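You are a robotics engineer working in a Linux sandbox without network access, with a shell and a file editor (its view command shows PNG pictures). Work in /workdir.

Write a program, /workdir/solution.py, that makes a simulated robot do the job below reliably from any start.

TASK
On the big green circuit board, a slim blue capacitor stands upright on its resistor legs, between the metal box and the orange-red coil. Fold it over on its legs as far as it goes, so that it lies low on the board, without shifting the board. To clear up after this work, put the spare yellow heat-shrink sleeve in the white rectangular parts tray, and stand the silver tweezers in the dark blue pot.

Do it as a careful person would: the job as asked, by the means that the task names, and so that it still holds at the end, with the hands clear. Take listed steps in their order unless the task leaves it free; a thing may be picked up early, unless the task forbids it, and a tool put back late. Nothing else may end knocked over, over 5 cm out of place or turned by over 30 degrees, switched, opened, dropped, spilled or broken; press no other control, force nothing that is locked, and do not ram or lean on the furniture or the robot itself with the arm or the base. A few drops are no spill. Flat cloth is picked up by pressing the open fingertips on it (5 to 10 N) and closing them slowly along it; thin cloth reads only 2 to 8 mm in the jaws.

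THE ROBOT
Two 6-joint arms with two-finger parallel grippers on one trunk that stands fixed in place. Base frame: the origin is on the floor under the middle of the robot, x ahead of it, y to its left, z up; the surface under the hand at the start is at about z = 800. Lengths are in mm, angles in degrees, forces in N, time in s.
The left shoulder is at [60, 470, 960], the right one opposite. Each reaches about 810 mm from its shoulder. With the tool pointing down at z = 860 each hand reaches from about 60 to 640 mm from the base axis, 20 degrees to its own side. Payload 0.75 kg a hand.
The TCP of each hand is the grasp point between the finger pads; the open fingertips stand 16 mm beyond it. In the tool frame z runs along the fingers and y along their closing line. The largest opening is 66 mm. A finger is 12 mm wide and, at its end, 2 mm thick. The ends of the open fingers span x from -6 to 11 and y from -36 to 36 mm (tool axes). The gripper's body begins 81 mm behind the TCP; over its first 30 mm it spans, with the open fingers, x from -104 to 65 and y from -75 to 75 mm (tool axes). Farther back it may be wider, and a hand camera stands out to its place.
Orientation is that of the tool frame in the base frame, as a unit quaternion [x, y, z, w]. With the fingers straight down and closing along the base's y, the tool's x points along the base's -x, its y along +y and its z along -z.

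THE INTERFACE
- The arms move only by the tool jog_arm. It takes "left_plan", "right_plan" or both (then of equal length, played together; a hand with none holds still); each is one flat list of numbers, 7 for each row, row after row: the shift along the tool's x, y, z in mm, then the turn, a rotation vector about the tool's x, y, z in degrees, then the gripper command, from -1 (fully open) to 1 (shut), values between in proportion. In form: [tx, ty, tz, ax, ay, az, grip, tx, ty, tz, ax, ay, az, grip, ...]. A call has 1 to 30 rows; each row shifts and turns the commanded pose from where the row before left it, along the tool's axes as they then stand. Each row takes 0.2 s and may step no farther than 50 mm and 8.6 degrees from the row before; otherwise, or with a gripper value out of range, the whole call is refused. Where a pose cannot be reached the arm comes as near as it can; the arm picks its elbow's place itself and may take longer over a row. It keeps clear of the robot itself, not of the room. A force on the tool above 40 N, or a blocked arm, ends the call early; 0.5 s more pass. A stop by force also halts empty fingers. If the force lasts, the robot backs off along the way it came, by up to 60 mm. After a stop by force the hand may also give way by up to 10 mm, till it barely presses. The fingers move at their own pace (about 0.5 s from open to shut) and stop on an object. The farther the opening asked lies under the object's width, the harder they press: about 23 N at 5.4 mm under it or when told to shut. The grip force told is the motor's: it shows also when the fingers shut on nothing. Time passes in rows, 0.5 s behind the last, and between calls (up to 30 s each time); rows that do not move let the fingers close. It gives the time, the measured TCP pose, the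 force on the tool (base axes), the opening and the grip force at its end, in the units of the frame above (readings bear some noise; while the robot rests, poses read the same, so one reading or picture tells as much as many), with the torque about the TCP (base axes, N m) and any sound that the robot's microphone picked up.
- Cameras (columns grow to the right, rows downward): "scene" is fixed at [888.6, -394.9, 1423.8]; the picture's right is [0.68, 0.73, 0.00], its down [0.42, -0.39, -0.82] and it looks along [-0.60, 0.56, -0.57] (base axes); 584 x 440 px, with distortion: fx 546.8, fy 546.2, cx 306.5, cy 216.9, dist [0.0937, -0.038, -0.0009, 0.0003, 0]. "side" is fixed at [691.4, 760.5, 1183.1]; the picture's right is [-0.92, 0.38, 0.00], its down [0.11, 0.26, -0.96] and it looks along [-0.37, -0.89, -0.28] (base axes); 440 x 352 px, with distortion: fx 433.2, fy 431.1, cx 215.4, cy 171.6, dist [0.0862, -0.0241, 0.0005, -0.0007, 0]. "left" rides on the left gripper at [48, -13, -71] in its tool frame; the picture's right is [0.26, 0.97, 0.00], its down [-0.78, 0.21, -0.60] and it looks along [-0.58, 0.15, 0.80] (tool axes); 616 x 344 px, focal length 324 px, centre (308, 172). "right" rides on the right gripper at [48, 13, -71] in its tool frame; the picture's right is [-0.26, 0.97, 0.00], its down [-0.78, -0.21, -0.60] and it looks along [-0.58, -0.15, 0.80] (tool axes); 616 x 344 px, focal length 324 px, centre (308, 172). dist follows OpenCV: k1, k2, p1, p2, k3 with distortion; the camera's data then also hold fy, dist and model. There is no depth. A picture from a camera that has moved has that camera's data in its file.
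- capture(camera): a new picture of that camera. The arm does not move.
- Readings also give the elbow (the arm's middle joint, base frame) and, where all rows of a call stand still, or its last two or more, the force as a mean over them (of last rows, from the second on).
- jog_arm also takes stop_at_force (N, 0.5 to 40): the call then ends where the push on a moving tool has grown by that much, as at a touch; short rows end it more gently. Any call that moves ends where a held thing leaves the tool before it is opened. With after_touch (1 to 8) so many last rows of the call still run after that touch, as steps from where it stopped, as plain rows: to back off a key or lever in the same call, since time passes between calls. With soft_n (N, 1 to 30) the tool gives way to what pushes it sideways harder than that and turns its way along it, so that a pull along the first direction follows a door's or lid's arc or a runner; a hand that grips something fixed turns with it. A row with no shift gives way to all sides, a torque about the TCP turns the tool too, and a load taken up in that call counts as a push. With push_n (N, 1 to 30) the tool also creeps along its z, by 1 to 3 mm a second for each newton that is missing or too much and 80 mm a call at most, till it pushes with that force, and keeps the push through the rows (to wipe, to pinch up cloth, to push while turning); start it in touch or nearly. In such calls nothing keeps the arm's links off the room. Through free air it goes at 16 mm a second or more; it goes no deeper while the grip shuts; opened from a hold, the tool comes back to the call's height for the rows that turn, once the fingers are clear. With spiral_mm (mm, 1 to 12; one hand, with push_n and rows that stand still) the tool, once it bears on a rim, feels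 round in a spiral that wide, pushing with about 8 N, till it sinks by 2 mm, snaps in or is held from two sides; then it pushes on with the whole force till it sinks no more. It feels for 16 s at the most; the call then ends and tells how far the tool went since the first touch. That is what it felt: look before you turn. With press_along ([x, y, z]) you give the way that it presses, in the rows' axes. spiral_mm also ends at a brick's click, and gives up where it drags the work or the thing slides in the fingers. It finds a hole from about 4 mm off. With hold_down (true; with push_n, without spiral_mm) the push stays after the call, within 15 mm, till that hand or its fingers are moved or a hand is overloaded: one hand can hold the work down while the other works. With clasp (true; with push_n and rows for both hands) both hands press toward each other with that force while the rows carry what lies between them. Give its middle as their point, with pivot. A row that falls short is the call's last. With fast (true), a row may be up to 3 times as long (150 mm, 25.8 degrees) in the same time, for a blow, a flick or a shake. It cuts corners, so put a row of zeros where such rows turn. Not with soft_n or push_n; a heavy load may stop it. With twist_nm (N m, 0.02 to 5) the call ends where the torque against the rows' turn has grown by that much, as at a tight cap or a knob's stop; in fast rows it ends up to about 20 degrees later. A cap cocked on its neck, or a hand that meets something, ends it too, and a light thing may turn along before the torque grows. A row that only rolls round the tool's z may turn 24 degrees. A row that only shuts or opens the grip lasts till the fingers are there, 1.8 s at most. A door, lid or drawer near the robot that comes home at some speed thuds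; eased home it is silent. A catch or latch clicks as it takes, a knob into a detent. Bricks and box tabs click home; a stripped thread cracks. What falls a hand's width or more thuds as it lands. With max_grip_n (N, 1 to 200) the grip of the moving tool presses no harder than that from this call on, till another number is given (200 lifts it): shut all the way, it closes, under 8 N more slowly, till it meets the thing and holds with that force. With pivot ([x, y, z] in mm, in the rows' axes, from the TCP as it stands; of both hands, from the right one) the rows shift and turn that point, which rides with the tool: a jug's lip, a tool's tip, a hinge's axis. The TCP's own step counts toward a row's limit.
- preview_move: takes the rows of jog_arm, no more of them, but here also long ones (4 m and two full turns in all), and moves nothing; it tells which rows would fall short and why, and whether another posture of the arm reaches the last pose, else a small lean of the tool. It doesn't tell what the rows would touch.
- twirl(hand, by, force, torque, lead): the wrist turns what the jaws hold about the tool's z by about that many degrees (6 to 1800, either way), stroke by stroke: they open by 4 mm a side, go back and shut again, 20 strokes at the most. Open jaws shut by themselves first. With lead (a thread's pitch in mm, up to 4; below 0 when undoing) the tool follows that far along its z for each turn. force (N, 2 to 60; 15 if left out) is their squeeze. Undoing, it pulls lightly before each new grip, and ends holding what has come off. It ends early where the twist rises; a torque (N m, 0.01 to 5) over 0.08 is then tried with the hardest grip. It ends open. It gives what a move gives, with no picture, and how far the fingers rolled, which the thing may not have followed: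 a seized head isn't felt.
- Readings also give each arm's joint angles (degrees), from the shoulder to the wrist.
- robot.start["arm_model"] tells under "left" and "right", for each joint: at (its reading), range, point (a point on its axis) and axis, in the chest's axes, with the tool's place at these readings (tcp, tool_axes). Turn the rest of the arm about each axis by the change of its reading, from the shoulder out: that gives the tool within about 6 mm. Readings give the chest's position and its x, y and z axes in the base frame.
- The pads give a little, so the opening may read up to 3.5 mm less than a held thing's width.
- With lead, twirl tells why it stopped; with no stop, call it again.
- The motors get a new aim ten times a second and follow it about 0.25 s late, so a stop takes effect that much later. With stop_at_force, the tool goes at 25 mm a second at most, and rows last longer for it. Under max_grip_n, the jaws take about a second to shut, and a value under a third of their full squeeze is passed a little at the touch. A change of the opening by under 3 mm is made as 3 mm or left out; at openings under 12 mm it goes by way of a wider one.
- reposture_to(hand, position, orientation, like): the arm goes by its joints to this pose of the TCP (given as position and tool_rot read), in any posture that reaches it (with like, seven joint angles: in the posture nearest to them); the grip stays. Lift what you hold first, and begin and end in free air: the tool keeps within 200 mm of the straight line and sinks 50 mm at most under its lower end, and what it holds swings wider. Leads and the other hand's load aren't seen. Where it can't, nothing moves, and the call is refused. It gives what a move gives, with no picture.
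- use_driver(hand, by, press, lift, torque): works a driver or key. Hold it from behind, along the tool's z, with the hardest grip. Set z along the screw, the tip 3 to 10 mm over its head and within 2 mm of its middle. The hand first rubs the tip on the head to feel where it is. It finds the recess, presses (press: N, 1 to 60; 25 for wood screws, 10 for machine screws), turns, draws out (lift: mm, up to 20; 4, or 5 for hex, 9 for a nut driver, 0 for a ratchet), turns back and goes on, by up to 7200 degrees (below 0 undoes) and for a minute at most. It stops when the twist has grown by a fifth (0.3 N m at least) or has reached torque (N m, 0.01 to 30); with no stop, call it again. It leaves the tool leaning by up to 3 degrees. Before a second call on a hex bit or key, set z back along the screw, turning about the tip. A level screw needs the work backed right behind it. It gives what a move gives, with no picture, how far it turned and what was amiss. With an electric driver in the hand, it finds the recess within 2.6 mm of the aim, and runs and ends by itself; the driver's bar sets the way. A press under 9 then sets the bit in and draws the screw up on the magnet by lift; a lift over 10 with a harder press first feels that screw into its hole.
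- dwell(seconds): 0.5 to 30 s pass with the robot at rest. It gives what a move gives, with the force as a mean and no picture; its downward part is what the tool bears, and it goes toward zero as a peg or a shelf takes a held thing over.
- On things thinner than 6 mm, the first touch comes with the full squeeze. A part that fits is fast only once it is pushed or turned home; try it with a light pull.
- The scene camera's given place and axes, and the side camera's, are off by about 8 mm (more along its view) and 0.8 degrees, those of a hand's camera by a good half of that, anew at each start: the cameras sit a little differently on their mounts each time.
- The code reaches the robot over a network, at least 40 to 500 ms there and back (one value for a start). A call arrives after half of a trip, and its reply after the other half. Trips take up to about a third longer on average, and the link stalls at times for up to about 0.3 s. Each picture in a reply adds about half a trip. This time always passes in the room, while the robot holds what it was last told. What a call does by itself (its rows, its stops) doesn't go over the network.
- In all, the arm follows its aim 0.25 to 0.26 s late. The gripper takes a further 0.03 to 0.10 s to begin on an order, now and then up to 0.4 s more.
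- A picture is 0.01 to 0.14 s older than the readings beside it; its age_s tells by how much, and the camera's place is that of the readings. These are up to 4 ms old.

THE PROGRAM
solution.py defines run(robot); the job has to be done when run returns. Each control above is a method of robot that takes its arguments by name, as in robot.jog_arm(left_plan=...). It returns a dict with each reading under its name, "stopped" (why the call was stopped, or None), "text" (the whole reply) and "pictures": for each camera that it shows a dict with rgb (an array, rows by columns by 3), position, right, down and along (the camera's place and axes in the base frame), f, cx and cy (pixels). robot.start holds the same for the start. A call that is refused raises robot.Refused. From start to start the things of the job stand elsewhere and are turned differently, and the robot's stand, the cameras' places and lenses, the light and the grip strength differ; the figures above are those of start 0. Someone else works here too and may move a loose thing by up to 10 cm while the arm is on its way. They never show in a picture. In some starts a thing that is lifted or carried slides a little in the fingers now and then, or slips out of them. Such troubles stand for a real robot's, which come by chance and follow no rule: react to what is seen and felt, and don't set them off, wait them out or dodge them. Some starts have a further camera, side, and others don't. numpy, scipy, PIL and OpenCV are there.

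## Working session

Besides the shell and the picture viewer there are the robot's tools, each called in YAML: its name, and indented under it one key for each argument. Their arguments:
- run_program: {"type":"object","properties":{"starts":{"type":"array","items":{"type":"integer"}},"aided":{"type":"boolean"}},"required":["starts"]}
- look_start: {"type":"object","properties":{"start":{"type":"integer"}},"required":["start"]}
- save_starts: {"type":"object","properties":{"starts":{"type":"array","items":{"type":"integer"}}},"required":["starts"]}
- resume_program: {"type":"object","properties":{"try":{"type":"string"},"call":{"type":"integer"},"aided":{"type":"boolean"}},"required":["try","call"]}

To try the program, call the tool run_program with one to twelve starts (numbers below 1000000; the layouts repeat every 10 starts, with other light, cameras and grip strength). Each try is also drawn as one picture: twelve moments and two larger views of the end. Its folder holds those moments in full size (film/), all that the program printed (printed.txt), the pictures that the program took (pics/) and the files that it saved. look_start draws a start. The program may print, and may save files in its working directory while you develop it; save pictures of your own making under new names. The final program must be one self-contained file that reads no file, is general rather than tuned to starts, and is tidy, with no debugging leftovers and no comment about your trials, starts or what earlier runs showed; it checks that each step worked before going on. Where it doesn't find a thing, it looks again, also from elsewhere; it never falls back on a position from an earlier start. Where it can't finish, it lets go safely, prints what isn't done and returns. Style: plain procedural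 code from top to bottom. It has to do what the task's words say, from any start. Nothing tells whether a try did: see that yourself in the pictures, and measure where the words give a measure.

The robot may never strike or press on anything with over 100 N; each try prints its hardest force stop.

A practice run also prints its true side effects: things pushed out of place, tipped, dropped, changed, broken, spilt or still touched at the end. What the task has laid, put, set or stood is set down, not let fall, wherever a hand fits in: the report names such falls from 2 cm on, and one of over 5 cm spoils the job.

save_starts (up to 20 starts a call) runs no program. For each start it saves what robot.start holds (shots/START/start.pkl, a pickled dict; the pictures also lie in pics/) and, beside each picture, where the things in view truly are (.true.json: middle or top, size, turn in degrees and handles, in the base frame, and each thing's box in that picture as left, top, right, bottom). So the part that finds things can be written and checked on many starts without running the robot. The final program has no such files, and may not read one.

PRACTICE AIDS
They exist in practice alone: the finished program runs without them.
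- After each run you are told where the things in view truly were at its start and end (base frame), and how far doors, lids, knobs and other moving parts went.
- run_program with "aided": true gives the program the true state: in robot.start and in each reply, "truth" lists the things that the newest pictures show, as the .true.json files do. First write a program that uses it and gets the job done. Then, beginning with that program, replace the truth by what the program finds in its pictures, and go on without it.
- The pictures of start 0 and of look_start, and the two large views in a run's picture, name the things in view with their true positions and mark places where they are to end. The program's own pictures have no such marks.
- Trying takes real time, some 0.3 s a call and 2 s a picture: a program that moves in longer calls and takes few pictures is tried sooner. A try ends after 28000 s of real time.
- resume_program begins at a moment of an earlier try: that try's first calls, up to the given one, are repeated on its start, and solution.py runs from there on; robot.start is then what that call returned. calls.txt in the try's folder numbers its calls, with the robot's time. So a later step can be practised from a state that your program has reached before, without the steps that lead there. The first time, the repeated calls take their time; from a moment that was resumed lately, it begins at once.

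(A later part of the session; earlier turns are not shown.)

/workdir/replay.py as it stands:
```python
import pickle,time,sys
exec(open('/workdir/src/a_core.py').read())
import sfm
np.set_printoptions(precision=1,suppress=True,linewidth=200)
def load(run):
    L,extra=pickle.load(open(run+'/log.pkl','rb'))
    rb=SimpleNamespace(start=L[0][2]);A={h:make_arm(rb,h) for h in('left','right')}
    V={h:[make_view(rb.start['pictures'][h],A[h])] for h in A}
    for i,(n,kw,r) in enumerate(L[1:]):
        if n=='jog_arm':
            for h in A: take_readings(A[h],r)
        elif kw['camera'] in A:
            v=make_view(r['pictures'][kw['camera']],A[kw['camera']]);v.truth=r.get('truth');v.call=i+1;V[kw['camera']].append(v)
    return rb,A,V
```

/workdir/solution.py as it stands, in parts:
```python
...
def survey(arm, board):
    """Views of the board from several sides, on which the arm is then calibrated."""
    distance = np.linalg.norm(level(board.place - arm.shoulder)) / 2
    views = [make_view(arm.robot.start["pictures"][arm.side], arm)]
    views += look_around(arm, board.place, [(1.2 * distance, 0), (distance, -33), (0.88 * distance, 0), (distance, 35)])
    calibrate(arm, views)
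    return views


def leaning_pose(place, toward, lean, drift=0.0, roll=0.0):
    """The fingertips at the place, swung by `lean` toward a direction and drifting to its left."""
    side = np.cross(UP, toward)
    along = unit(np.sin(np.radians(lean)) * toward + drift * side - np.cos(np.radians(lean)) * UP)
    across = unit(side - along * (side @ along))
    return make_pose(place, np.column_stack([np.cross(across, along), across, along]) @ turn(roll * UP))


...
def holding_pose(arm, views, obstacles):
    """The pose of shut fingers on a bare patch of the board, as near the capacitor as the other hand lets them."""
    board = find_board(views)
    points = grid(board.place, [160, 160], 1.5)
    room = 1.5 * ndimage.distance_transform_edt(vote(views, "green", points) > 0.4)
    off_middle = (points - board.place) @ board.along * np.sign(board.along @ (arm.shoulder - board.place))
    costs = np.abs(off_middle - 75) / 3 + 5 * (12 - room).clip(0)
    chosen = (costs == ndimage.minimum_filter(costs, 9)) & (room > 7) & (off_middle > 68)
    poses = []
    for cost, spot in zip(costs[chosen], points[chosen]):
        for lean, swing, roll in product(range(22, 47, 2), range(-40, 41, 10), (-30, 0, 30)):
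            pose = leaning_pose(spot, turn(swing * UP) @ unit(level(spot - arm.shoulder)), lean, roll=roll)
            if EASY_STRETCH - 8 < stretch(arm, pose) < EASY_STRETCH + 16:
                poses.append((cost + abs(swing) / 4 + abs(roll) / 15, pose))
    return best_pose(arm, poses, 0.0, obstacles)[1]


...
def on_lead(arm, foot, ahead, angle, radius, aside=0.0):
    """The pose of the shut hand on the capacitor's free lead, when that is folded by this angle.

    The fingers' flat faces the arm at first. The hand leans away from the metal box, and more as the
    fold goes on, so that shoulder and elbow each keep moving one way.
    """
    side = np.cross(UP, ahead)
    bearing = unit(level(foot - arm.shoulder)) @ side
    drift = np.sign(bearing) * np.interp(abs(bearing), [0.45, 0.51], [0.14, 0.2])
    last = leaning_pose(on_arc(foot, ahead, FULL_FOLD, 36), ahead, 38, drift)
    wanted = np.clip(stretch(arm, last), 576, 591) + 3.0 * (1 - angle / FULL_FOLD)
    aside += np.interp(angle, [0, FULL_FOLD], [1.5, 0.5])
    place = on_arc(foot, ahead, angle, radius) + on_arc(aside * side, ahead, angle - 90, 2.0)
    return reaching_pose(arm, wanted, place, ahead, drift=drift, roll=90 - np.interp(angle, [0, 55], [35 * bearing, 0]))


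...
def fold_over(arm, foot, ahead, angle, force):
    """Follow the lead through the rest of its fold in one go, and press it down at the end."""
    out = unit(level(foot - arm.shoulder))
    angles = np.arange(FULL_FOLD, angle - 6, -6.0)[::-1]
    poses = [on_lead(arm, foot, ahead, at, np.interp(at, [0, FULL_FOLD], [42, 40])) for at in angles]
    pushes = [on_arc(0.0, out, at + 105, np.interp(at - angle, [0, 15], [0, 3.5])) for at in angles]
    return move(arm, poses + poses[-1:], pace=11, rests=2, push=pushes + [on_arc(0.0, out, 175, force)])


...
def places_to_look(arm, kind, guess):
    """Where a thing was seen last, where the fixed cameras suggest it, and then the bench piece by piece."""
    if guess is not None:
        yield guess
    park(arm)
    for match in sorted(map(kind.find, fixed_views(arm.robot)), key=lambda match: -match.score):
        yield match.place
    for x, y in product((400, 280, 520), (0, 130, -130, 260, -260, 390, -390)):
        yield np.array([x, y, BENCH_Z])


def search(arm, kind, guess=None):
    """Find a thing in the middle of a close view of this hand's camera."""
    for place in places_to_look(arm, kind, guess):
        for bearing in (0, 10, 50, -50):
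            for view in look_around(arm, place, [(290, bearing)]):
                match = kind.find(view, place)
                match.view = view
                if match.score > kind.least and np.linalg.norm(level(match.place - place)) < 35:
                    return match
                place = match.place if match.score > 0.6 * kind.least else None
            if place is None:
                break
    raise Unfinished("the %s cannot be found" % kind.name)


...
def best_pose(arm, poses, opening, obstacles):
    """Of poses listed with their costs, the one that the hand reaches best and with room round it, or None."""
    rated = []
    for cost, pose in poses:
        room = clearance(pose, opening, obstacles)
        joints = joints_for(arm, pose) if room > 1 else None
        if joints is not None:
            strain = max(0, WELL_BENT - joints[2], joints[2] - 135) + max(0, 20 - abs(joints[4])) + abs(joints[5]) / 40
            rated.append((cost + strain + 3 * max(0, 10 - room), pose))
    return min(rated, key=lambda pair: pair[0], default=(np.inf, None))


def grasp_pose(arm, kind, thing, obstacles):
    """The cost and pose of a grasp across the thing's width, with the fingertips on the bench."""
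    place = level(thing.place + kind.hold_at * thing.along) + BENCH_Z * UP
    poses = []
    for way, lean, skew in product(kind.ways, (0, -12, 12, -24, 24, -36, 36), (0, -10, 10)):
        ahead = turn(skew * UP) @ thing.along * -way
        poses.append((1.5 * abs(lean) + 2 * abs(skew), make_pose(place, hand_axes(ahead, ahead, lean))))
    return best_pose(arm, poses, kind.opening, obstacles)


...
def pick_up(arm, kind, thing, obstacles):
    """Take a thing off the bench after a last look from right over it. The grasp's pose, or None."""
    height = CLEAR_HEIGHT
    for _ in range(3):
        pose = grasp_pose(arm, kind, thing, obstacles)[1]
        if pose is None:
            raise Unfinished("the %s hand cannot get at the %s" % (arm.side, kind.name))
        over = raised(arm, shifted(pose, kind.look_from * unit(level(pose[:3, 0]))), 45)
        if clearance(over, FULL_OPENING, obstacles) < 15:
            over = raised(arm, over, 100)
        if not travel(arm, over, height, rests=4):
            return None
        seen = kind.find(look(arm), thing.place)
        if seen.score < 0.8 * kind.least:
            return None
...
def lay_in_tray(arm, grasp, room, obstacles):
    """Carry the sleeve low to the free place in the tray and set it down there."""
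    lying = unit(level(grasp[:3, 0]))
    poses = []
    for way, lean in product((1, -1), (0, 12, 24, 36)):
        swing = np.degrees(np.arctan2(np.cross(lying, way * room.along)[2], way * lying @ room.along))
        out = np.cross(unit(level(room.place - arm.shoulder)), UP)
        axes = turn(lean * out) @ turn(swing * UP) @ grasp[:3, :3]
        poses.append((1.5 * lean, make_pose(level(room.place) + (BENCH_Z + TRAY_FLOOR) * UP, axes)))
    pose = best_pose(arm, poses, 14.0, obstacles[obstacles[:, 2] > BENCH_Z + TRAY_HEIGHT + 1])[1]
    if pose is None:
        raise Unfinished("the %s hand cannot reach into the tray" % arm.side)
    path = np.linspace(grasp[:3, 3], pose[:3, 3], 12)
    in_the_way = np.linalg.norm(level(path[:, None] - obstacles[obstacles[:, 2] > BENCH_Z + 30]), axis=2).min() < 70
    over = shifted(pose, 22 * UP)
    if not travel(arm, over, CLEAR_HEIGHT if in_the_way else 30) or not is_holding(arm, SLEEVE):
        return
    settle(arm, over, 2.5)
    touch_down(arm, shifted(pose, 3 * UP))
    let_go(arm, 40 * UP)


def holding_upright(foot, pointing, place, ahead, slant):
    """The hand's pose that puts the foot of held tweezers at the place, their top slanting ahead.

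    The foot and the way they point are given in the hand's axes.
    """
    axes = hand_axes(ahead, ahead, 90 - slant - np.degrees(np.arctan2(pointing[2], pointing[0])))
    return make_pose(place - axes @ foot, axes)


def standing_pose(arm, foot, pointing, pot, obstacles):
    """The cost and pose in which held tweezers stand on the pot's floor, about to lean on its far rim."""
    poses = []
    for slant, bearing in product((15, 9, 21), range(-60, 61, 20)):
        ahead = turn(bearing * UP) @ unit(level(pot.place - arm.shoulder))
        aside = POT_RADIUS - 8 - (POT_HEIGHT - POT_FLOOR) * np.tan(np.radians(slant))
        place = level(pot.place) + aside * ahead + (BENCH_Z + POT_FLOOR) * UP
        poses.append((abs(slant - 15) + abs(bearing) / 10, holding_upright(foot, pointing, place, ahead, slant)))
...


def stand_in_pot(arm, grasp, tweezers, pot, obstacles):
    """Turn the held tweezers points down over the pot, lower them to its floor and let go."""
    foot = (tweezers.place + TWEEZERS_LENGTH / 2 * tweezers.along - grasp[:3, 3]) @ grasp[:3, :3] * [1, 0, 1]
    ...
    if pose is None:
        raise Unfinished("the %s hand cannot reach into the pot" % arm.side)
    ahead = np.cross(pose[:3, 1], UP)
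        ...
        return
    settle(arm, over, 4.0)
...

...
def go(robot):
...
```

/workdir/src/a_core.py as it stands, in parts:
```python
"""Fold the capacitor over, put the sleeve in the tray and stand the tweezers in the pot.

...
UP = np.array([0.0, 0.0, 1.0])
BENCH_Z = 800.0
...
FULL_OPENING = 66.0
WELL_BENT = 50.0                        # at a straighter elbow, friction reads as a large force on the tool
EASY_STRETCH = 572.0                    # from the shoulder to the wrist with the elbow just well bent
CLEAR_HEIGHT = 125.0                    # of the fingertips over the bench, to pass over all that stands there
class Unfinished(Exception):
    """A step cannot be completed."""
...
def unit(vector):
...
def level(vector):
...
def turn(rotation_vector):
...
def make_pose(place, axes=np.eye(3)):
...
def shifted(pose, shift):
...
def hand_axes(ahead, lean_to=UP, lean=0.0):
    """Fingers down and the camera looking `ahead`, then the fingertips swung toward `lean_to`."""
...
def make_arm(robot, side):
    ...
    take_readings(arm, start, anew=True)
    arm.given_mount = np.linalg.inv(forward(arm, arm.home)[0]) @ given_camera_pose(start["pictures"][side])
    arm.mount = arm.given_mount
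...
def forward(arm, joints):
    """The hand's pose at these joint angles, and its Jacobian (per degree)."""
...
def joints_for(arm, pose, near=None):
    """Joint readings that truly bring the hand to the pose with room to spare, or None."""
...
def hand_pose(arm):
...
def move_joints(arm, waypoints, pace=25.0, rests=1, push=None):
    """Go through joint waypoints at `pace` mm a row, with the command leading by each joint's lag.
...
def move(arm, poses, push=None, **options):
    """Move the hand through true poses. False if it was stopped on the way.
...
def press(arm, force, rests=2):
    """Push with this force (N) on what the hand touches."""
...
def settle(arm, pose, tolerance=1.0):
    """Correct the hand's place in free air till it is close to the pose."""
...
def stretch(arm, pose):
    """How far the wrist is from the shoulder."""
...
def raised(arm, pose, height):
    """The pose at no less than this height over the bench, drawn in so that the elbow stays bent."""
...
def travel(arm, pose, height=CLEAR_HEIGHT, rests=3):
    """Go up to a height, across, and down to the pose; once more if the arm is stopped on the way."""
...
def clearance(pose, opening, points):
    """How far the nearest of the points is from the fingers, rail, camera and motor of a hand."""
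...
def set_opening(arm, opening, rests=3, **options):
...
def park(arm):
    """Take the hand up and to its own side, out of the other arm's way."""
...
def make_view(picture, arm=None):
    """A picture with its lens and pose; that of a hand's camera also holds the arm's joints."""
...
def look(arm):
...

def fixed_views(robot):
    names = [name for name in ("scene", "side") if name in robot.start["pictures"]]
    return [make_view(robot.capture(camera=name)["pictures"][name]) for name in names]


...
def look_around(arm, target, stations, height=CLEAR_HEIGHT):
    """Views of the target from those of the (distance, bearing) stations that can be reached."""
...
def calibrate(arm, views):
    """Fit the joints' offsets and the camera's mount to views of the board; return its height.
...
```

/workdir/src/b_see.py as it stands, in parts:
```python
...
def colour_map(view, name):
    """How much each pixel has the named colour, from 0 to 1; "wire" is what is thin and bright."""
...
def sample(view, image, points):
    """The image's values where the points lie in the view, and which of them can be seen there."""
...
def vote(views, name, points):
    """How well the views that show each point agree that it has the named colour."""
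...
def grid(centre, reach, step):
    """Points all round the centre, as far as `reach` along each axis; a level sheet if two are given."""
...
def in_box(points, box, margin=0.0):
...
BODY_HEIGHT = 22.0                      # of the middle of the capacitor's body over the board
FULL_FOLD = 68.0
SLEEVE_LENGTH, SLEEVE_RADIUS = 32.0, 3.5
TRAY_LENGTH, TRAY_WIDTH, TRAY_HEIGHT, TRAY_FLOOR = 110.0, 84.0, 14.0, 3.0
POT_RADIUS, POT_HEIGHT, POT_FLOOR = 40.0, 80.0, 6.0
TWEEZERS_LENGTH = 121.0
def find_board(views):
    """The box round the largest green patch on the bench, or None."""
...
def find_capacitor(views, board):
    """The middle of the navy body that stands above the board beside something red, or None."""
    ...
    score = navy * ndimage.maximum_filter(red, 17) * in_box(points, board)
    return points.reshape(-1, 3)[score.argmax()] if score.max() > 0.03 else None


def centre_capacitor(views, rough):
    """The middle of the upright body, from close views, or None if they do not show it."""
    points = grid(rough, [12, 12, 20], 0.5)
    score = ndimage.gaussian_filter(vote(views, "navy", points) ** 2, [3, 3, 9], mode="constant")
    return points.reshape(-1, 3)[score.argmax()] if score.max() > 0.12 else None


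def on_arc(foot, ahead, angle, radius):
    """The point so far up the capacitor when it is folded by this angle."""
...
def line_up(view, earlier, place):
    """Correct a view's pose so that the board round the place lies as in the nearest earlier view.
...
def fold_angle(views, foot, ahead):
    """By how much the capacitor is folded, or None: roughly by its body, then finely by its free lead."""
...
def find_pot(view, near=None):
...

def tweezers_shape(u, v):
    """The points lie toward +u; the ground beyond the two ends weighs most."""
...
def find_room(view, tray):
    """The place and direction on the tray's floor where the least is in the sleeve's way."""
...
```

```bash
cd /workdir && cat > src/c_fold.py <<'E'


# ---------------------------------------------------------------- looking for things

SLEEVE = SimpleNamespace(name="sleeve", find=find_sleeve, least=0.55, opening=24.0, closed=3.5,
                         hold_at=0.0, look_from=20.0, ways=(1, -1))
TWEEZERS = SimpleNamespace(name="tweezers", find=find_tweezers, least=0.55, opening=23.0, closed=0.0,
                           hold_at=-39.0, look_from=85.0, ways=(1,))
TRAY = SimpleNamespace(name="tray", find=find_tray, least=0.45)
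POT = SimpleNamespace(name="pot", find=find_pot, least=0.75)
CLOSE_STATIONS = [(175, -20), (170, 30), (180, 70)]


def nearer_arm(arm, place):
    return min((arm, arm.other), key=lambda each: np.linalg.norm(each.shoulder - place))


def locate_board(arm):
    """The board as the fixed cameras show it, or else as the hand's camera does from here and there."""
    views = fixed_views(arm.robot)
    for y in (0, 200, -200, 400, -400):
        board = find_board(views)
        if board is not None:
            return board
        park(arm.other)
        views = look_around(arm, np.array([560, y, BENCH_Z]), [(380, 0)]) or views
    raise Unfinished("the board cannot be found")


def survey(arm, board, aside=0):
    """Views of the board from several sides, on which the arm is then calibrated."""
    park(arm.other)
    distance = np.linalg.norm(level(board.place - arm.shoulder)) / 2
    stations = [(share * distance, bearing + aside) for share, bearing in ((1.2, 0), (1, -33), (0.88, 0), (1, 35))]
    views = [make_view(arm.robot.start["pictures"][arm.side], arm)] + look_around(arm, board.place, stations)
    calibrate(arm, views)
    return views


def study_capacitor(arm, board):
    """Find the upright capacitor from afar and then from close by; it folds across the board's length."""
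    for aside in (0, 15, -15):
        views = survey(arm, board, aside)
        board = find_board(views) or board
        rough = find_capacitor(views, board)
        close = [] if rough is None else look_around(arm, rough, CLOSE_STATIONS, 70)
        if len(close) > 1:
            calibrate(arm, views + close)
            body, board = centre_capacitor(close, rough), find_board(views + close) or board
            foot, ahead = body - BODY_HEIGHT * UP, np.cross(board.along, UP) * np.sign(board.along @ (body - board.place))
            angle = fold_angle(close, foot, ahead)
            if angle is not None and abs(angle) < 8:
                return SimpleNamespace(foot=foot, ahead=ahead, angle=0.0, aim=rough, views=close)
    raise Unfinished("the upright capacitor cannot be found")


def places_to_look(arm, kind):
    """Where a thing was seen last, where the fixed cameras suggest it, and then the bench piece by piece."""
    if kind.name in arm.seen:
        yield arm.seen[kind.name]
    park(arm)
    for match in sorted(map(kind.find, fixed_views(arm.robot)), key=lambda match: -match.score):
        yield match.place
    for x, y in product((400, 280, 520), (0, 130, -130, 260, -260, 390, -390)):
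        yield np.array([x, y, BENCH_Z])


def search(arm, kind):
    """Find a thing in the middle of a close view of this hand's camera."""
    for place in places_to_look(arm, kind):
        for bearing in (0, 10, 50, -50):
            for view in look_around(arm, place, [(290, bearing)]):
                match = kind.find(view, place)
                match.view = view
                if match.score > kind.least and np.linalg.norm(level(match.place - place)) < 35:
                    arm.seen[kind.name] = match.place
                    return match
                place = match.place if match.score > 0.6 * kind.least else None
            if place is None:
                break
    raise Unfinished("the %s cannot be found" % kind.name)


def pot_points(pot):
    """Points on the pot's wall, for the hand to keep clear of."""
    ring = np.array([turn(angle * UP)[:, 0] for angle in range(0, 360, 6)])
    return np.vstack([pot.place + POT_RADIUS * ring - depth * UP for depth in range(0, 80, 10)])


def tray_points(tray):
    """Points on the tray's rim, for the hand to keep clear of."""
    ring = np.array([turn(angle * UP)[:, 0] for angle in range(0, 360, 6)])
    half_sides = np.array([tray.along / (TRAY_LENGTH / 2), np.cross(UP, tray.along) / (TRAY_WIDTH / 2)])
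    return tray.place + ring / np.abs(ring @ half_sides.T).max(axis=1, keepdims=True)


def best_pose(arm, poses, opening, obstacles):
    """Of poses listed with their costs, the one that the hand reaches best and with room round it, or None."""
    rated = []
    for cost, pose in poses:
        room = clearance(pose, opening, obstacles)
        joints = joints_for(arm, pose) if room > 1 else None
        if joints is not None:
            strain = max(0, WELL_BENT - joints[2], joints[2] - 135) + max(0, 20 - abs(joints[4])) + abs(joints[5]) / 40
            rated.append((cost + strain + 3 * max(0, 10 - room), pose))
    return min(rated, key=lambda pair: pair[0], default=(np.inf, None))


# ---------------------------------------------------------------- folding the capacitor

HOLDING_FORCE, FOLDING_FORCE = 16.0, 13.0


def leaning_pose(place, toward, lean, drift=0.0, roll=0.0):
    """The fingertips at the place, swung by `lean` toward a direction and drifting to its left."""
    side = np.cross(UP, toward)
    along = unit(np.sin(np.radians(lean)) * toward + drift * side - np.cos(np.radians(lean)) * UP)
    across = unit(side - along * (side @ along))
    return make_pose(place, np.column_stack([np.cross(across, along), across, along]) @ turn(roll * UP))


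def holding_pose(arm):
    """The pose of shut fingers on a bare patch of the board, as near the capacitor as the other hand lets them."""
    park(arm.other)
    views = survey(arm, locate_board(arm))
    board, obstacles = find_board(views), pot_points(search(arm, POT))
    if board is None:
        raise Unfinished("the %s hand does not see the board" % arm.side)
    points = grid(board.place, [160, 160], 1.5)
    room = 1.5 * ndimage.distance_transform_edt(vote(views, "green", points) > 0.4)
    off_middle = (points - board.place) @ board.along * np.sign(board.along @ (arm.shoulder - board.place))
    costs = np.abs(off_middle - 75) / 3 + 5 * (12 - room).clip(0)
    chosen = (costs == ndimage.minimum_filter(costs, 9)) & (room > 7) & (off_middle > 68)
    poses = []
    for cost, spot in zip(costs[chosen], points[chosen]):
        for lean, swing, roll in product(range(22, 47, 2), range(-40, 41, 10), (-30, 0, 30)):
            pose = leaning_pose(spot, turn(swing * UP) @ unit(level(spot - arm.shoulder)), lean, roll=roll)
            if EASY_STRETCH - 8 < stretch(arm, pose) < EASY_STRETCH + 16:
                poses.append((cost + abs(swing) / 4 + abs(roll) / 15, pose))
    pose = best_pose(arm, poses, 0.0, obstacles)[1]
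    if pose is None:
        raise Unfinished("the %s hand has no room to hold the board" % arm.side)
    return pose


def rest_on_board(arm, pose):
    """Set the shut fingers down lightly, by lowering upper arm and forearm together. True if they are there."""
    joints, lowering = joints_for(arm, pose), np.array([0, 1.0, 0.6, 0, 0, 0])
    if not travel(arm, forward(arm, joints + arm.offsets - 3.5 * lowering)[0]):
        return False
    set_opening(arm, 0.0)
    move_joints(arm, [joints - 1.8 * lowering], pace=8, rests=3)
    if vote([look(arm)], "green", grid(pose[:3, 3], [14, 14], 1.0)).mean() < 0.1:
        raise Unfinished("the board is no longer where it was")
    move_joints(arm, [joints - 0.7 * lowering], pace=8, rests=2)
    move_joints(arm, [joints], pace=4, push=-1.0 * UP)
    return np.linalg.norm(hand_pose(arm)[:3, 3] - pose[:3, 3]) < 14


def on_lead(arm, capacitor, angle, radius):
    """The pose of the shut hand on the capacitor's free lead, when that is folded by this angle.

    The fingers' flat faces the arm at first. The hand leans away from the metal box, and leans ahead
    more as the fold goes on, so that shoulder and elbow each keep moving one way.
    """
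    foot, ahead, side = capacitor.foot, capacitor.ahead, np.cross(UP, capacitor.ahead)
    bearing = unit(level(foot - arm.shoulder)) @ side
    drift = np.sign(bearing) * np.interp(abs(bearing), [0.45, 0.51], [0.14, 0.2])
    last = leaning_pose(on_arc(foot, ahead, FULL_FOLD, 36), ahead, 38, drift)
    wanted_stretch = np.clip(stretch(arm, last), 576, 591) + 3.0 * (1 - angle / FULL_FOLD)
    place = on_arc(foot, ahead, angle, radius) + on_arc(LEAD_ASIDE * side, ahead, angle - 90, 2.0)
    roll = 90 - np.interp(angle, [0, 55], [35 * bearing, 0])
    poses = [leaning_pose(place, ahead, lean, drift, roll) for lean in np.arange(10.0, 50.0, 0.25)]
    return next((pose for pose in poses if stretch(arm, pose) < wanted_stretch), poses[-1])


def look_at_capacitor(arm, capacitor, stations):
    """New close views of the capacitor, lined up with the first ones, and how far the board seems shifted."""
    views = look_around(arm, capacitor.aim, stations, 70)
    shifts = [line_up(view, capacitor.views, capacitor.foot + 3 * UP - 12 * capacitor.ahead) for view in views]
    views = [view for view, shift in zip(views, shifts) if shift is not None]
    if not views:
        raise Unfinished("the board is no longer where it was")
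    return views, np.mean([shift for shift in shifts if shift is not None], axis=0)


def reach_behind(arm, capacitor):
    """Bring the shut fingers behind the lead. True if they are there."""
    poses = [on_lead(arm, capacitor, capacitor.angle - back, radius)
             for back, radius in ((24, 76), (20, 59), (16, 50), (10, 45))]
    if not travel(arm, raised(arm, poses[0], 100), 100, rests=0):
        return False
    set_opening(arm, 0.0)
    if not (move(arm, poses[:2], pace=12, rests=2) and move(arm, poses[2:3], pace=5, rests=2)
            and move(arm, poses[3:], pace=4, rests=3)):
        return False
    settle(arm, poses[3], 7.0)
    return np.linalg.norm(hand_pose(arm)[:3, 3] - poses[3][:3, 3]) < 11


def fold_over(arm, capacitor):
    """Follow the lead through the rest of its fold in one go, and press it down at the end."""
    out = unit(level(capacitor.foot - arm.shoulder))
    angles = np.arange(FULL_FOLD, capacitor.angle - 6, -6.0)[::-1]
    poses = [on_lead(arm, capacitor, angle, np.interp(angle, [0, FULL_FOLD], [44, 42])) for angle in angles]
    pushes = [on_arc(0.0, out, angle + 105, np.interp(angle - capacitor.angle, [0, 15], [0, 3.5])) for angle in angles]
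    move(arm, poses + poses[-1:], pace=11, rests=2, push=pushes + [on_arc(0.0, out, 175, FOLDING_FORCE)])


def lift_off(arm):
    """Take any push off the fingers, lift them, and open them."""
    if hand_pose(arm)[2, 3] < BENCH_Z + 70:
        move(arm, [hand_pose(arm), raised(arm, hand_pose(arm), 75)], pace=12, rests=0)
    if arm.grip > -1.0:
        set_opening(arm, FULL_OPENING)


def fold_capacitor(arm):
    """Fold the capacitor with one hand while the other holds the board down, till it is seen to lie low."""
    board = locate_board(arm)
    pusher = nearer_arm(arm, board.place)
    holder = pusher.other
    first = study_capacitor(pusher, board)
    hold = holding_pose(holder)
    angle = 0.0
    for _ in range(4):
        park(pusher)
        pushed = False
        if rest_on_board(holder, hold):
            shift = look_at_capacitor(pusher, first, CLOSE_STATIONS[:1])[1]
            now = SimpleNamespace(foot=first.foot + shift, ahead=first.ahead, angle=angle)
            pushed = reach_behind(pusher, now) and press(holder, -HOLDING_FORCE * UP)
            if pushed:
                fold_over(pusher, now)
        lift_off(pusher)
        lift_off(holder)
        park(holder)
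        before, angle = angle, fold_angle(look_at_capacitor(pusher, first, CLOSE_STATIONS)[0], first.foot, first.ahead)
        if angle is None:
            raise Unfinished("the capacitor no longer shows in the pictures")
        if angle > FULL_FOLD - 2.6 or (pushed and min(before, angle) > FULL_FOLD - 7 and angle < before + 1):
            return True
    raise Unfinished("the capacitor is folded by only %.0f degrees" % angle)
E
cat > src/d_tidy.py <<'E'


# ---------------------------------------------------------------- clearing up

def grasp_pose(arm, kind, thing, obstacles):
    """The cost and pose of a grasp across the thing's width, with the fingertips on the bench."""
    place = level(thing.place + kind.hold_at * thing.along) + BENCH_Z * UP
    poses = []
    for way, lean, skew in product(kind.ways, (0, -12, 12, -24, 24, -36, 36), (0, -10, 10)):
        ahead = turn(skew * UP) @ thing.along * -way
        poses.append((1.5 * abs(lean) + 2 * abs(skew), make_pose(place, hand_axes(ahead, ahead, lean))))
    return best_pose(arm, poses, kind.opening, obstacles)


def touch_down(arm, pose):
    """Lower the hand till it stops on what is under the pose, then take the push off it again."""
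    for depth in (0, 4, 8, 12):
        height = hand_pose(arm)[2, 3]
        move(arm, [shifted(pose, -depth * UP)], pace=5, rests=2, push=0 * UP)
        if depth > 0 and height - hand_pose(arm)[2, 3] < 1.5:
            break
    press(arm, 1.0 * UP, rests=1)


def is_holding(arm, kind):
    return kind.closed + 1.5 < arm.opening < 14.0


def pick_up(arm, kind, thing, obstacles):
    """Take a thing off the bench after a last look from right over it. The grasp's pose, or None."""
    for _ in range(3):
        pose = grasp_pose(arm, kind, thing, obstacles)[1]
        if pose is None:
            raise Unfinished("the %s hand cannot get at the %s" % (arm.side, kind.name))
        over = raised(arm, shifted(pose, kind.look_from * unit(level(pose[:3, 0]))), 45)
        if clearance(over, FULL_OPENING, obstacles) < 15:
            over = raised(arm, over, 100)
        if not travel(arm, over, rests=4):
            return None
        seen = kind.find(look(arm), thing.place)
        if seen.score < 0.8 * kind.least:
            return None
        still = np.linalg.norm(seen.place - thing.place) < 12 and abs(seen.along @ thing.along) > 0.98
        thing.place, thing.along = seen.place, seen.along
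        if still:
            break
    else:
        return None
    pose = grasp_pose(arm, kind, thing, obstacles)[1]
    if pose is None:
        return None
    set_opening(arm, kind.opening)
    if not travel(arm, shifted(pose, 12 * UP), over[2, 3] - BENCH_Z):
        return None
    settle(arm, shifted(pose, 12 * UP), 3.5)
    touch_down(arm, pose)
    set_opening(arm, kind.closed)
    grasp = hand_pose(arm)
    move(arm, [raised(arm, grasp, 30)], pace=10, rests=2)
    return grasp if is_holding(arm, kind) else None


def let_go(arm):
    """Open the fingers just enough, lift them, and open them fully."""
    set_opening(arm, max(arm.opening + 8.0, 14.0))
    lift_off(arm)


def put_back(arm, kind, grasp):
    """If the thing is still held, lay it down where it was picked up."""
    if is_holding(arm, kind) and travel(arm, shifted(grasp, 15 * UP), CLEAR_HEIGHT + 25):
        touch_down(arm, grasp)
        let_go(arm)


def lay_in_tray(arm, grasp, room, pot):
    """Carry the sleeve low to the free place in the tray and set it down there."""
    lying = unit(level(grasp[:3, 0]))
    poses = []
    for way, lean in product((1, -1), (0, 12, 24, 36)):
        swing = np.degrees(np.arctan2(np.cross(lying, way * room.along)[2], way * lying @ room.along))
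        out = np.cross(unit(level(room.place - arm.shoulder)), UP)
        axes = turn(lean * out) @ turn(swing * UP) @ grasp[:3, :3]
        poses.append((1.5 * lean, make_pose(level(room.place) + (BENCH_Z + TRAY_FLOOR) * UP, axes)))
    pose = best_pose(arm, poses, 14.0, pot_points(pot))[1]
    if pose is None:
        raise Unfinished("the %s hand cannot reach into the tray" % arm.side)
    past_pot = np.linalg.norm(level(np.linspace(grasp[:3, 3], pose[:3, 3], 12) - pot.place), axis=1).min() < 110
    over = shifted(pose, 22 * UP)
    if travel(arm, over, CLEAR_HEIGHT if past_pot else 30) and is_holding(arm, SLEEVE):
        settle(arm, over, 2.5)
        touch_down(arm, shifted(pose, 2 * UP))
        let_go(arm)
        arm.seen[SLEEVE.name] = room.place


def put_sleeve_in_tray(arm):
    """True if the sleeve is seen to lie in the tray; otherwise make one try at putting it there."""
    pot = SimpleNamespace(place=arm.seen[POT.name]) if POT.name in arm.seen else search(arm, POT)
    tray, sleeve = search(arm, TRAY), search(arm, SLEEVE)
    if in_box(sleeve.place, tray, -8):
        return True
    room = find_room(tray.view, tray)
    grasp = pick_up(arm, SLEEVE, sleeve, np.vstack([pot_points(pot), tray_points(tray)]))
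    if grasp is not None:
        try:
            lay_in_tray(arm, grasp, room, pot)
        finally:
            put_back(arm, SLEEVE, grasp)
    return False


def holding_upright(foot, pointing, place, ahead, slant):
    """The hand's pose that puts the foot of held tweezers at the place, their top slanting ahead.

    The foot and the way they point are given in the hand's axes.
    """
    axes = hand_axes(ahead, ahead, 90 - slant - np.degrees(np.arctan2(pointing[2], pointing[0])))
    return make_pose(place - axes @ foot, axes)


def standing_pose(arm, tweezers, grasp, pot):
    """The cost and pose in which held tweezers stand on the pot's floor, about to lean on its far rim."""
    poses = []
    for slant, bearing in product((15, 9, 21), range(-60, 61, 20)):
        ahead = turn(bearing * UP) @ unit(level(pot.place - arm.shoulder))
        aside = POT_RADIUS - 8 - (POT_HEIGHT - POT_FLOOR) * np.tan(np.radians(slant))
        place = level(pot.place) + aside * ahead + (BENCH_Z + POT_FLOOR) * UP
        poses.append((abs(slant - 15) + abs(bearing) / 10, holding_upright(*as_held(tweezers, grasp), place, ahead, slant)))
    return best_pose(arm, poses, 16.0, pot_points(pot))


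def as_held(tweezers, grasp):
    """The tweezers' foot and the way they point, in the axes of the hand that grasps them."""
    foot = tweezers.place + TWEEZERS_LENGTH / 2 * tweezers.along - grasp[:3, 3]
    return foot @ grasp[:3, :3] * [1, 0, 1], tweezers.along @ grasp[:3, :3]


def follow_pot(arm, pot):
    """True if the scene camera shows that the pot has been moved; its place is then moved by as much."""
    before, now = pot.from_afar, find_pot(fixed_view(arm.robot, "scene"), pot.place)
    if min(before.score, now.score) < POT.least or np.linalg.norm(now.place - before.place) < 8:
        return False
    pot.place, pot.from_afar = pot.place + now.place - before.place, now
    arm.seen[POT.name] = pot.place
    return True


def stand_in_pot(arm, grasp, tweezers, pot):
    """Turn the held tweezers points down over the pot, lower them to its floor and let go."""
    held = as_held(tweezers, grasp)
    for _ in range(3):
        pose = standing_pose(arm, tweezers, grasp, pot)[1]
        if pose is None:
            raise Unfinished("the %s hand cannot reach into the pot" % arm.side)
        ahead = np.cross(pose[:3, 1], UP)
        over = holding_upright(*held, pot.place + 28 * UP, ahead, 5)
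        before = raised(arm, make_pose(over[:3, 3], hand_axes(ahead, ahead, 30)), 0)
        arrived = move(arm, [raised(arm, hand_pose(arm), 150), before, over], pace=30, rests=3)
        if not is_holding(arm, TWEEZERS):
            return
        if arrived and not follow_pot(arm, pot):
            break
    else:
        return
    settle(arm, over, 4.0)
    move(arm, [holding_upright(*held, pot.place - 20 * UP, ahead, 9), shifted(pose, 12 * UP - 4 * ahead)], pace=12, rests=3)
    move(arm, [pose], pace=4, rests=3, push=0 * UP)
    set_opening(arm, 26.0)
    move(arm, [shifted(pose, 10 * UP - 20 * pose[:3, 2]), shifted(over, -25 * over[:3, 2])], pace=12, rests=0)
    set_opening(arm, FULL_OPENING)
    move(arm, [before], pace=30, rests=0)


def effort(arm, tweezers, pot, obstacles):
    """How awkward it is for this arm to pick the tweezers up and to stand them in the pot."""
    cost, grasp = grasp_pose(arm, TWEEZERS, tweezers, obstacles)
    return cost if grasp is None else cost + standing_pose(arm, tweezers, grasp, pot)[0]


def stand_tweezers_in_pot(arm):
    """True if the tweezers are seen to stand in the pot; otherwise make one try at standing them there."""
    pot = search(arm, POT)
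    if shows_tweezers(pot):
        return True
    pot.from_afar = find_pot(fixed_view(arm.robot, "scene"), pot.place)
    obstacles = np.vstack([pot_points(pot), tray_points(search(arm, TRAY))])
    tweezers = search(arm, TWEEZERS)
    efforts = [effort(each, tweezers, pot, obstacles) for each in (arm, arm.other)]
    if efforts[0] > efforts[1] + 10 or np.isinf(efforts[0]):
        raise Unfinished("the %s hand is badly placed for the tweezers and the pot" % arm.side)
    grasp = pick_up(arm, TWEEZERS, tweezers, obstacles)
    if grasp is not None:
        try:
            stand_in_pot(arm, grasp, tweezers, pot)
        finally:
            put_back(arm, TWEEZERS, grasp)
    return False
E
cat > src/e_main.py <<'E'


# ---------------------------------------------------------------- the job

def keep_trying(job, step, arm, tries):
    """Repeat a step till it sees its work done, changing hands where one cannot go on. Returns the arm last used."""
    reason = "it was not seen to be done"
    for _ in range(tries):
        try:
            if step is not fold_capacitor:
                park(arm.other)
                if arm.fingers is None:
                    survey(arm, locate_board(arm))
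            if step(arm):
                print("Done:", job)
                return
            lift_off(arm)
        except (Unfinished, arm.robot.Refused) as error:
            reason, arm = error, arm.other
            print('retry', error)
            clear_away(arm)
    print("Not done: %s (%s)" % (job, reason))


def clear_away(arm):
    """Lift and open both hands and park them, as far as that can be done."""
    for each, action in product((arm, arm.other), (lift_off, park)):
        try:
            action(each)
        except (Unfinished, arm.robot.Refused) as error:
            print("The %s arm could not be cleared away: %s" % (each.side, error))


def run(robot):
    left, right = make_arm(robot, "left"), make_arm(robot, "right")
    left.other, right.other = right, left
    left.seen = right.seen = {}
    keep_trying("fold the capacitor over", fold_capacitor, left, 3)
    keep_trying("put the sleeve in the tray", put_sleeve_in_tray, left, 7)
    keep_trying("stand the tweezers in the pot", stand_tweezers_in_pot, left, 8)
    clear_away(left)
E
python - <<'E'
p='/workdir/src/a_core.py';s=open(p).read()
s=s.replace('''def fixed_views(robot):
    names = [name for name in ("scene", "side") if name in robot.start["pictures"]]
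    return [make_view(robot.capture(camera=name)["pictures"][name]) for name in names]
''','''def fixed_view(robot, name):
    return make_view(robot.capture(camera=name)["pictures"][name])


def fixed_views(robot):
    return [fixed_view(robot, name) for name in ("scene", "side") if name in robot.start["pictures"]]
''')
open(p,'w').write(s)
p='/workdir/src/b_see.py';s=open(p).read()
s=s.replace("FULL_FOLD = 68.0\n","LEAD_ASIDE = 2.5                        # of its free lead from the body's middle, toward the metal box\nFULL_FOLD = 68.0\n")
s=s.replace('''    """The middle of the upright body, from close views, or None if they do not show it."""''','''    """The middle of the upright body, from close views."""''')
s=s.replace("    return points.reshape(-1, 3)[score.argmax()] if score.max() > 0.12 else None\n","    return points.reshape(-1, 3)[score.argmax()]\n")
s=s.replace('''def tweezers_shape(u, v):''','''def shows_tweezers(pot):
    """Whether the view in which the pot was found shows something thin and bright in its mouth."""
    points = grid(pot.place, [32, 32], 0.5)
    wire = sample(pot.view, colour_map(pot.view, "wire"), points)[0]
    return np.count_nonzero((wire > 0.8) & (np.linalg.norm(points - pot.place, axis=2) < 32)) * 0.5 ** 2 > 25


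def tweezers_shape(u, v):''')
open(p,'w').write(s)
E
cat > src/dev.py <<'E'

# ---- development helpers
import pickle, time
np.set_printoptions(precision=1,suppress=True,linewidth=200)
LOG=[];NOTES=[]
def say(*a):
    NOTES.append((len(LOG),)+a); print(len(LOG),*a)
def newest(name):
    for n,kw,r in LOG[::-1]:
        if n!='jog_arm':
            t=[t for t in r.get('truth',[]) if name in t['name'] and 'centre' in t]
            if t: return t[0]
def spy(name,after):
    f=globals()[name]
    def g(*a,**k):
        r=f(*a,**k)
        try: after(r,*a,**k)
        except Exception as e: print('spy',name,repr(e))
        return r
    globals()[name]=g
def err(arm,pose): return hand_pose(arm)[:3,3]-pose[:3,3]
def cap():
    c=newest('upright blue'); return c and (c['now'],c['pivot'][:2])
spy('rest_on_board',lambda r,a,p:say('rest',r,err(a,p)))
spy('reach_behind',lambda r,a,c:say('behind',r,err(a,on_lead(a,c,c.angle-10,45))))
spy('fold_over',lambda r,a,c:say('end',err(a,on_lead(a,c,68,42))))
spy('look_at_capacitor',lambda r,*a:say('shift',r[1][:2],len(r[0])))
spy('fold_angle',lambda r,*a:say('angle',r,cap()))
spy('search',lambda r,a,k:say(a.side[0],k.name,r.place[:2],'%.2f'%r.score))
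spy('pick_up',lambda r,a,k,t,o:say('picked',r is not None,a.opening,None if r is None else ('z %.1f'%r[2,3],(r[:3,3]-t.place)[:2],round(np.degrees(np.arccos(-r[2,2]))))))
spy('effort',lambda r,a,*x:say('effort',a.side[0],round(min(r,999))))
spy('follow_pot',lambda r,a,p:r and say('pot moved',p.place))
spy('play',lambda r,a,*x,**k:r or say('STOP',a.side,LOG[-1][2]['stopped'] or LOG[-1][2]['text'][:200]))
job=run
def run(robot):
    for name in ('jog_arm','capture'):
        def mk(name,f):
            def g(**kw):
                r=f(**kw); LOG.append((name,kw,r)); return r
            return g
        setattr(robot,name,mk(name,getattr(robot,name)))
    LOG.append(('start',{},robot.start))
    try: job(robot)
    finally: pickle.dump((LOG,NOTES),open('log.pkl','wb'))
E
cat > build.sh <<'E'
cat src/a_core.py src/b_see.py src/c_fold.py src/d_tidy.py src/e_main.py > solution.py
[ "$1" = final ] || cat src/dev.py >> solution.py
python -m pyflakes solution.py 2>/dev/null; python -c "import solution"
E
sed -i 's/^def load(run):/def load(run):/; s/A={h:make_arm(rb,h) for h in(.left.,.right.)}$/&;A["left"].other,A["right"].other=A["right"],A["left"]/' replay.py; sh build.sh; wc -l solution.py
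```

```text
1233 solution.py
```

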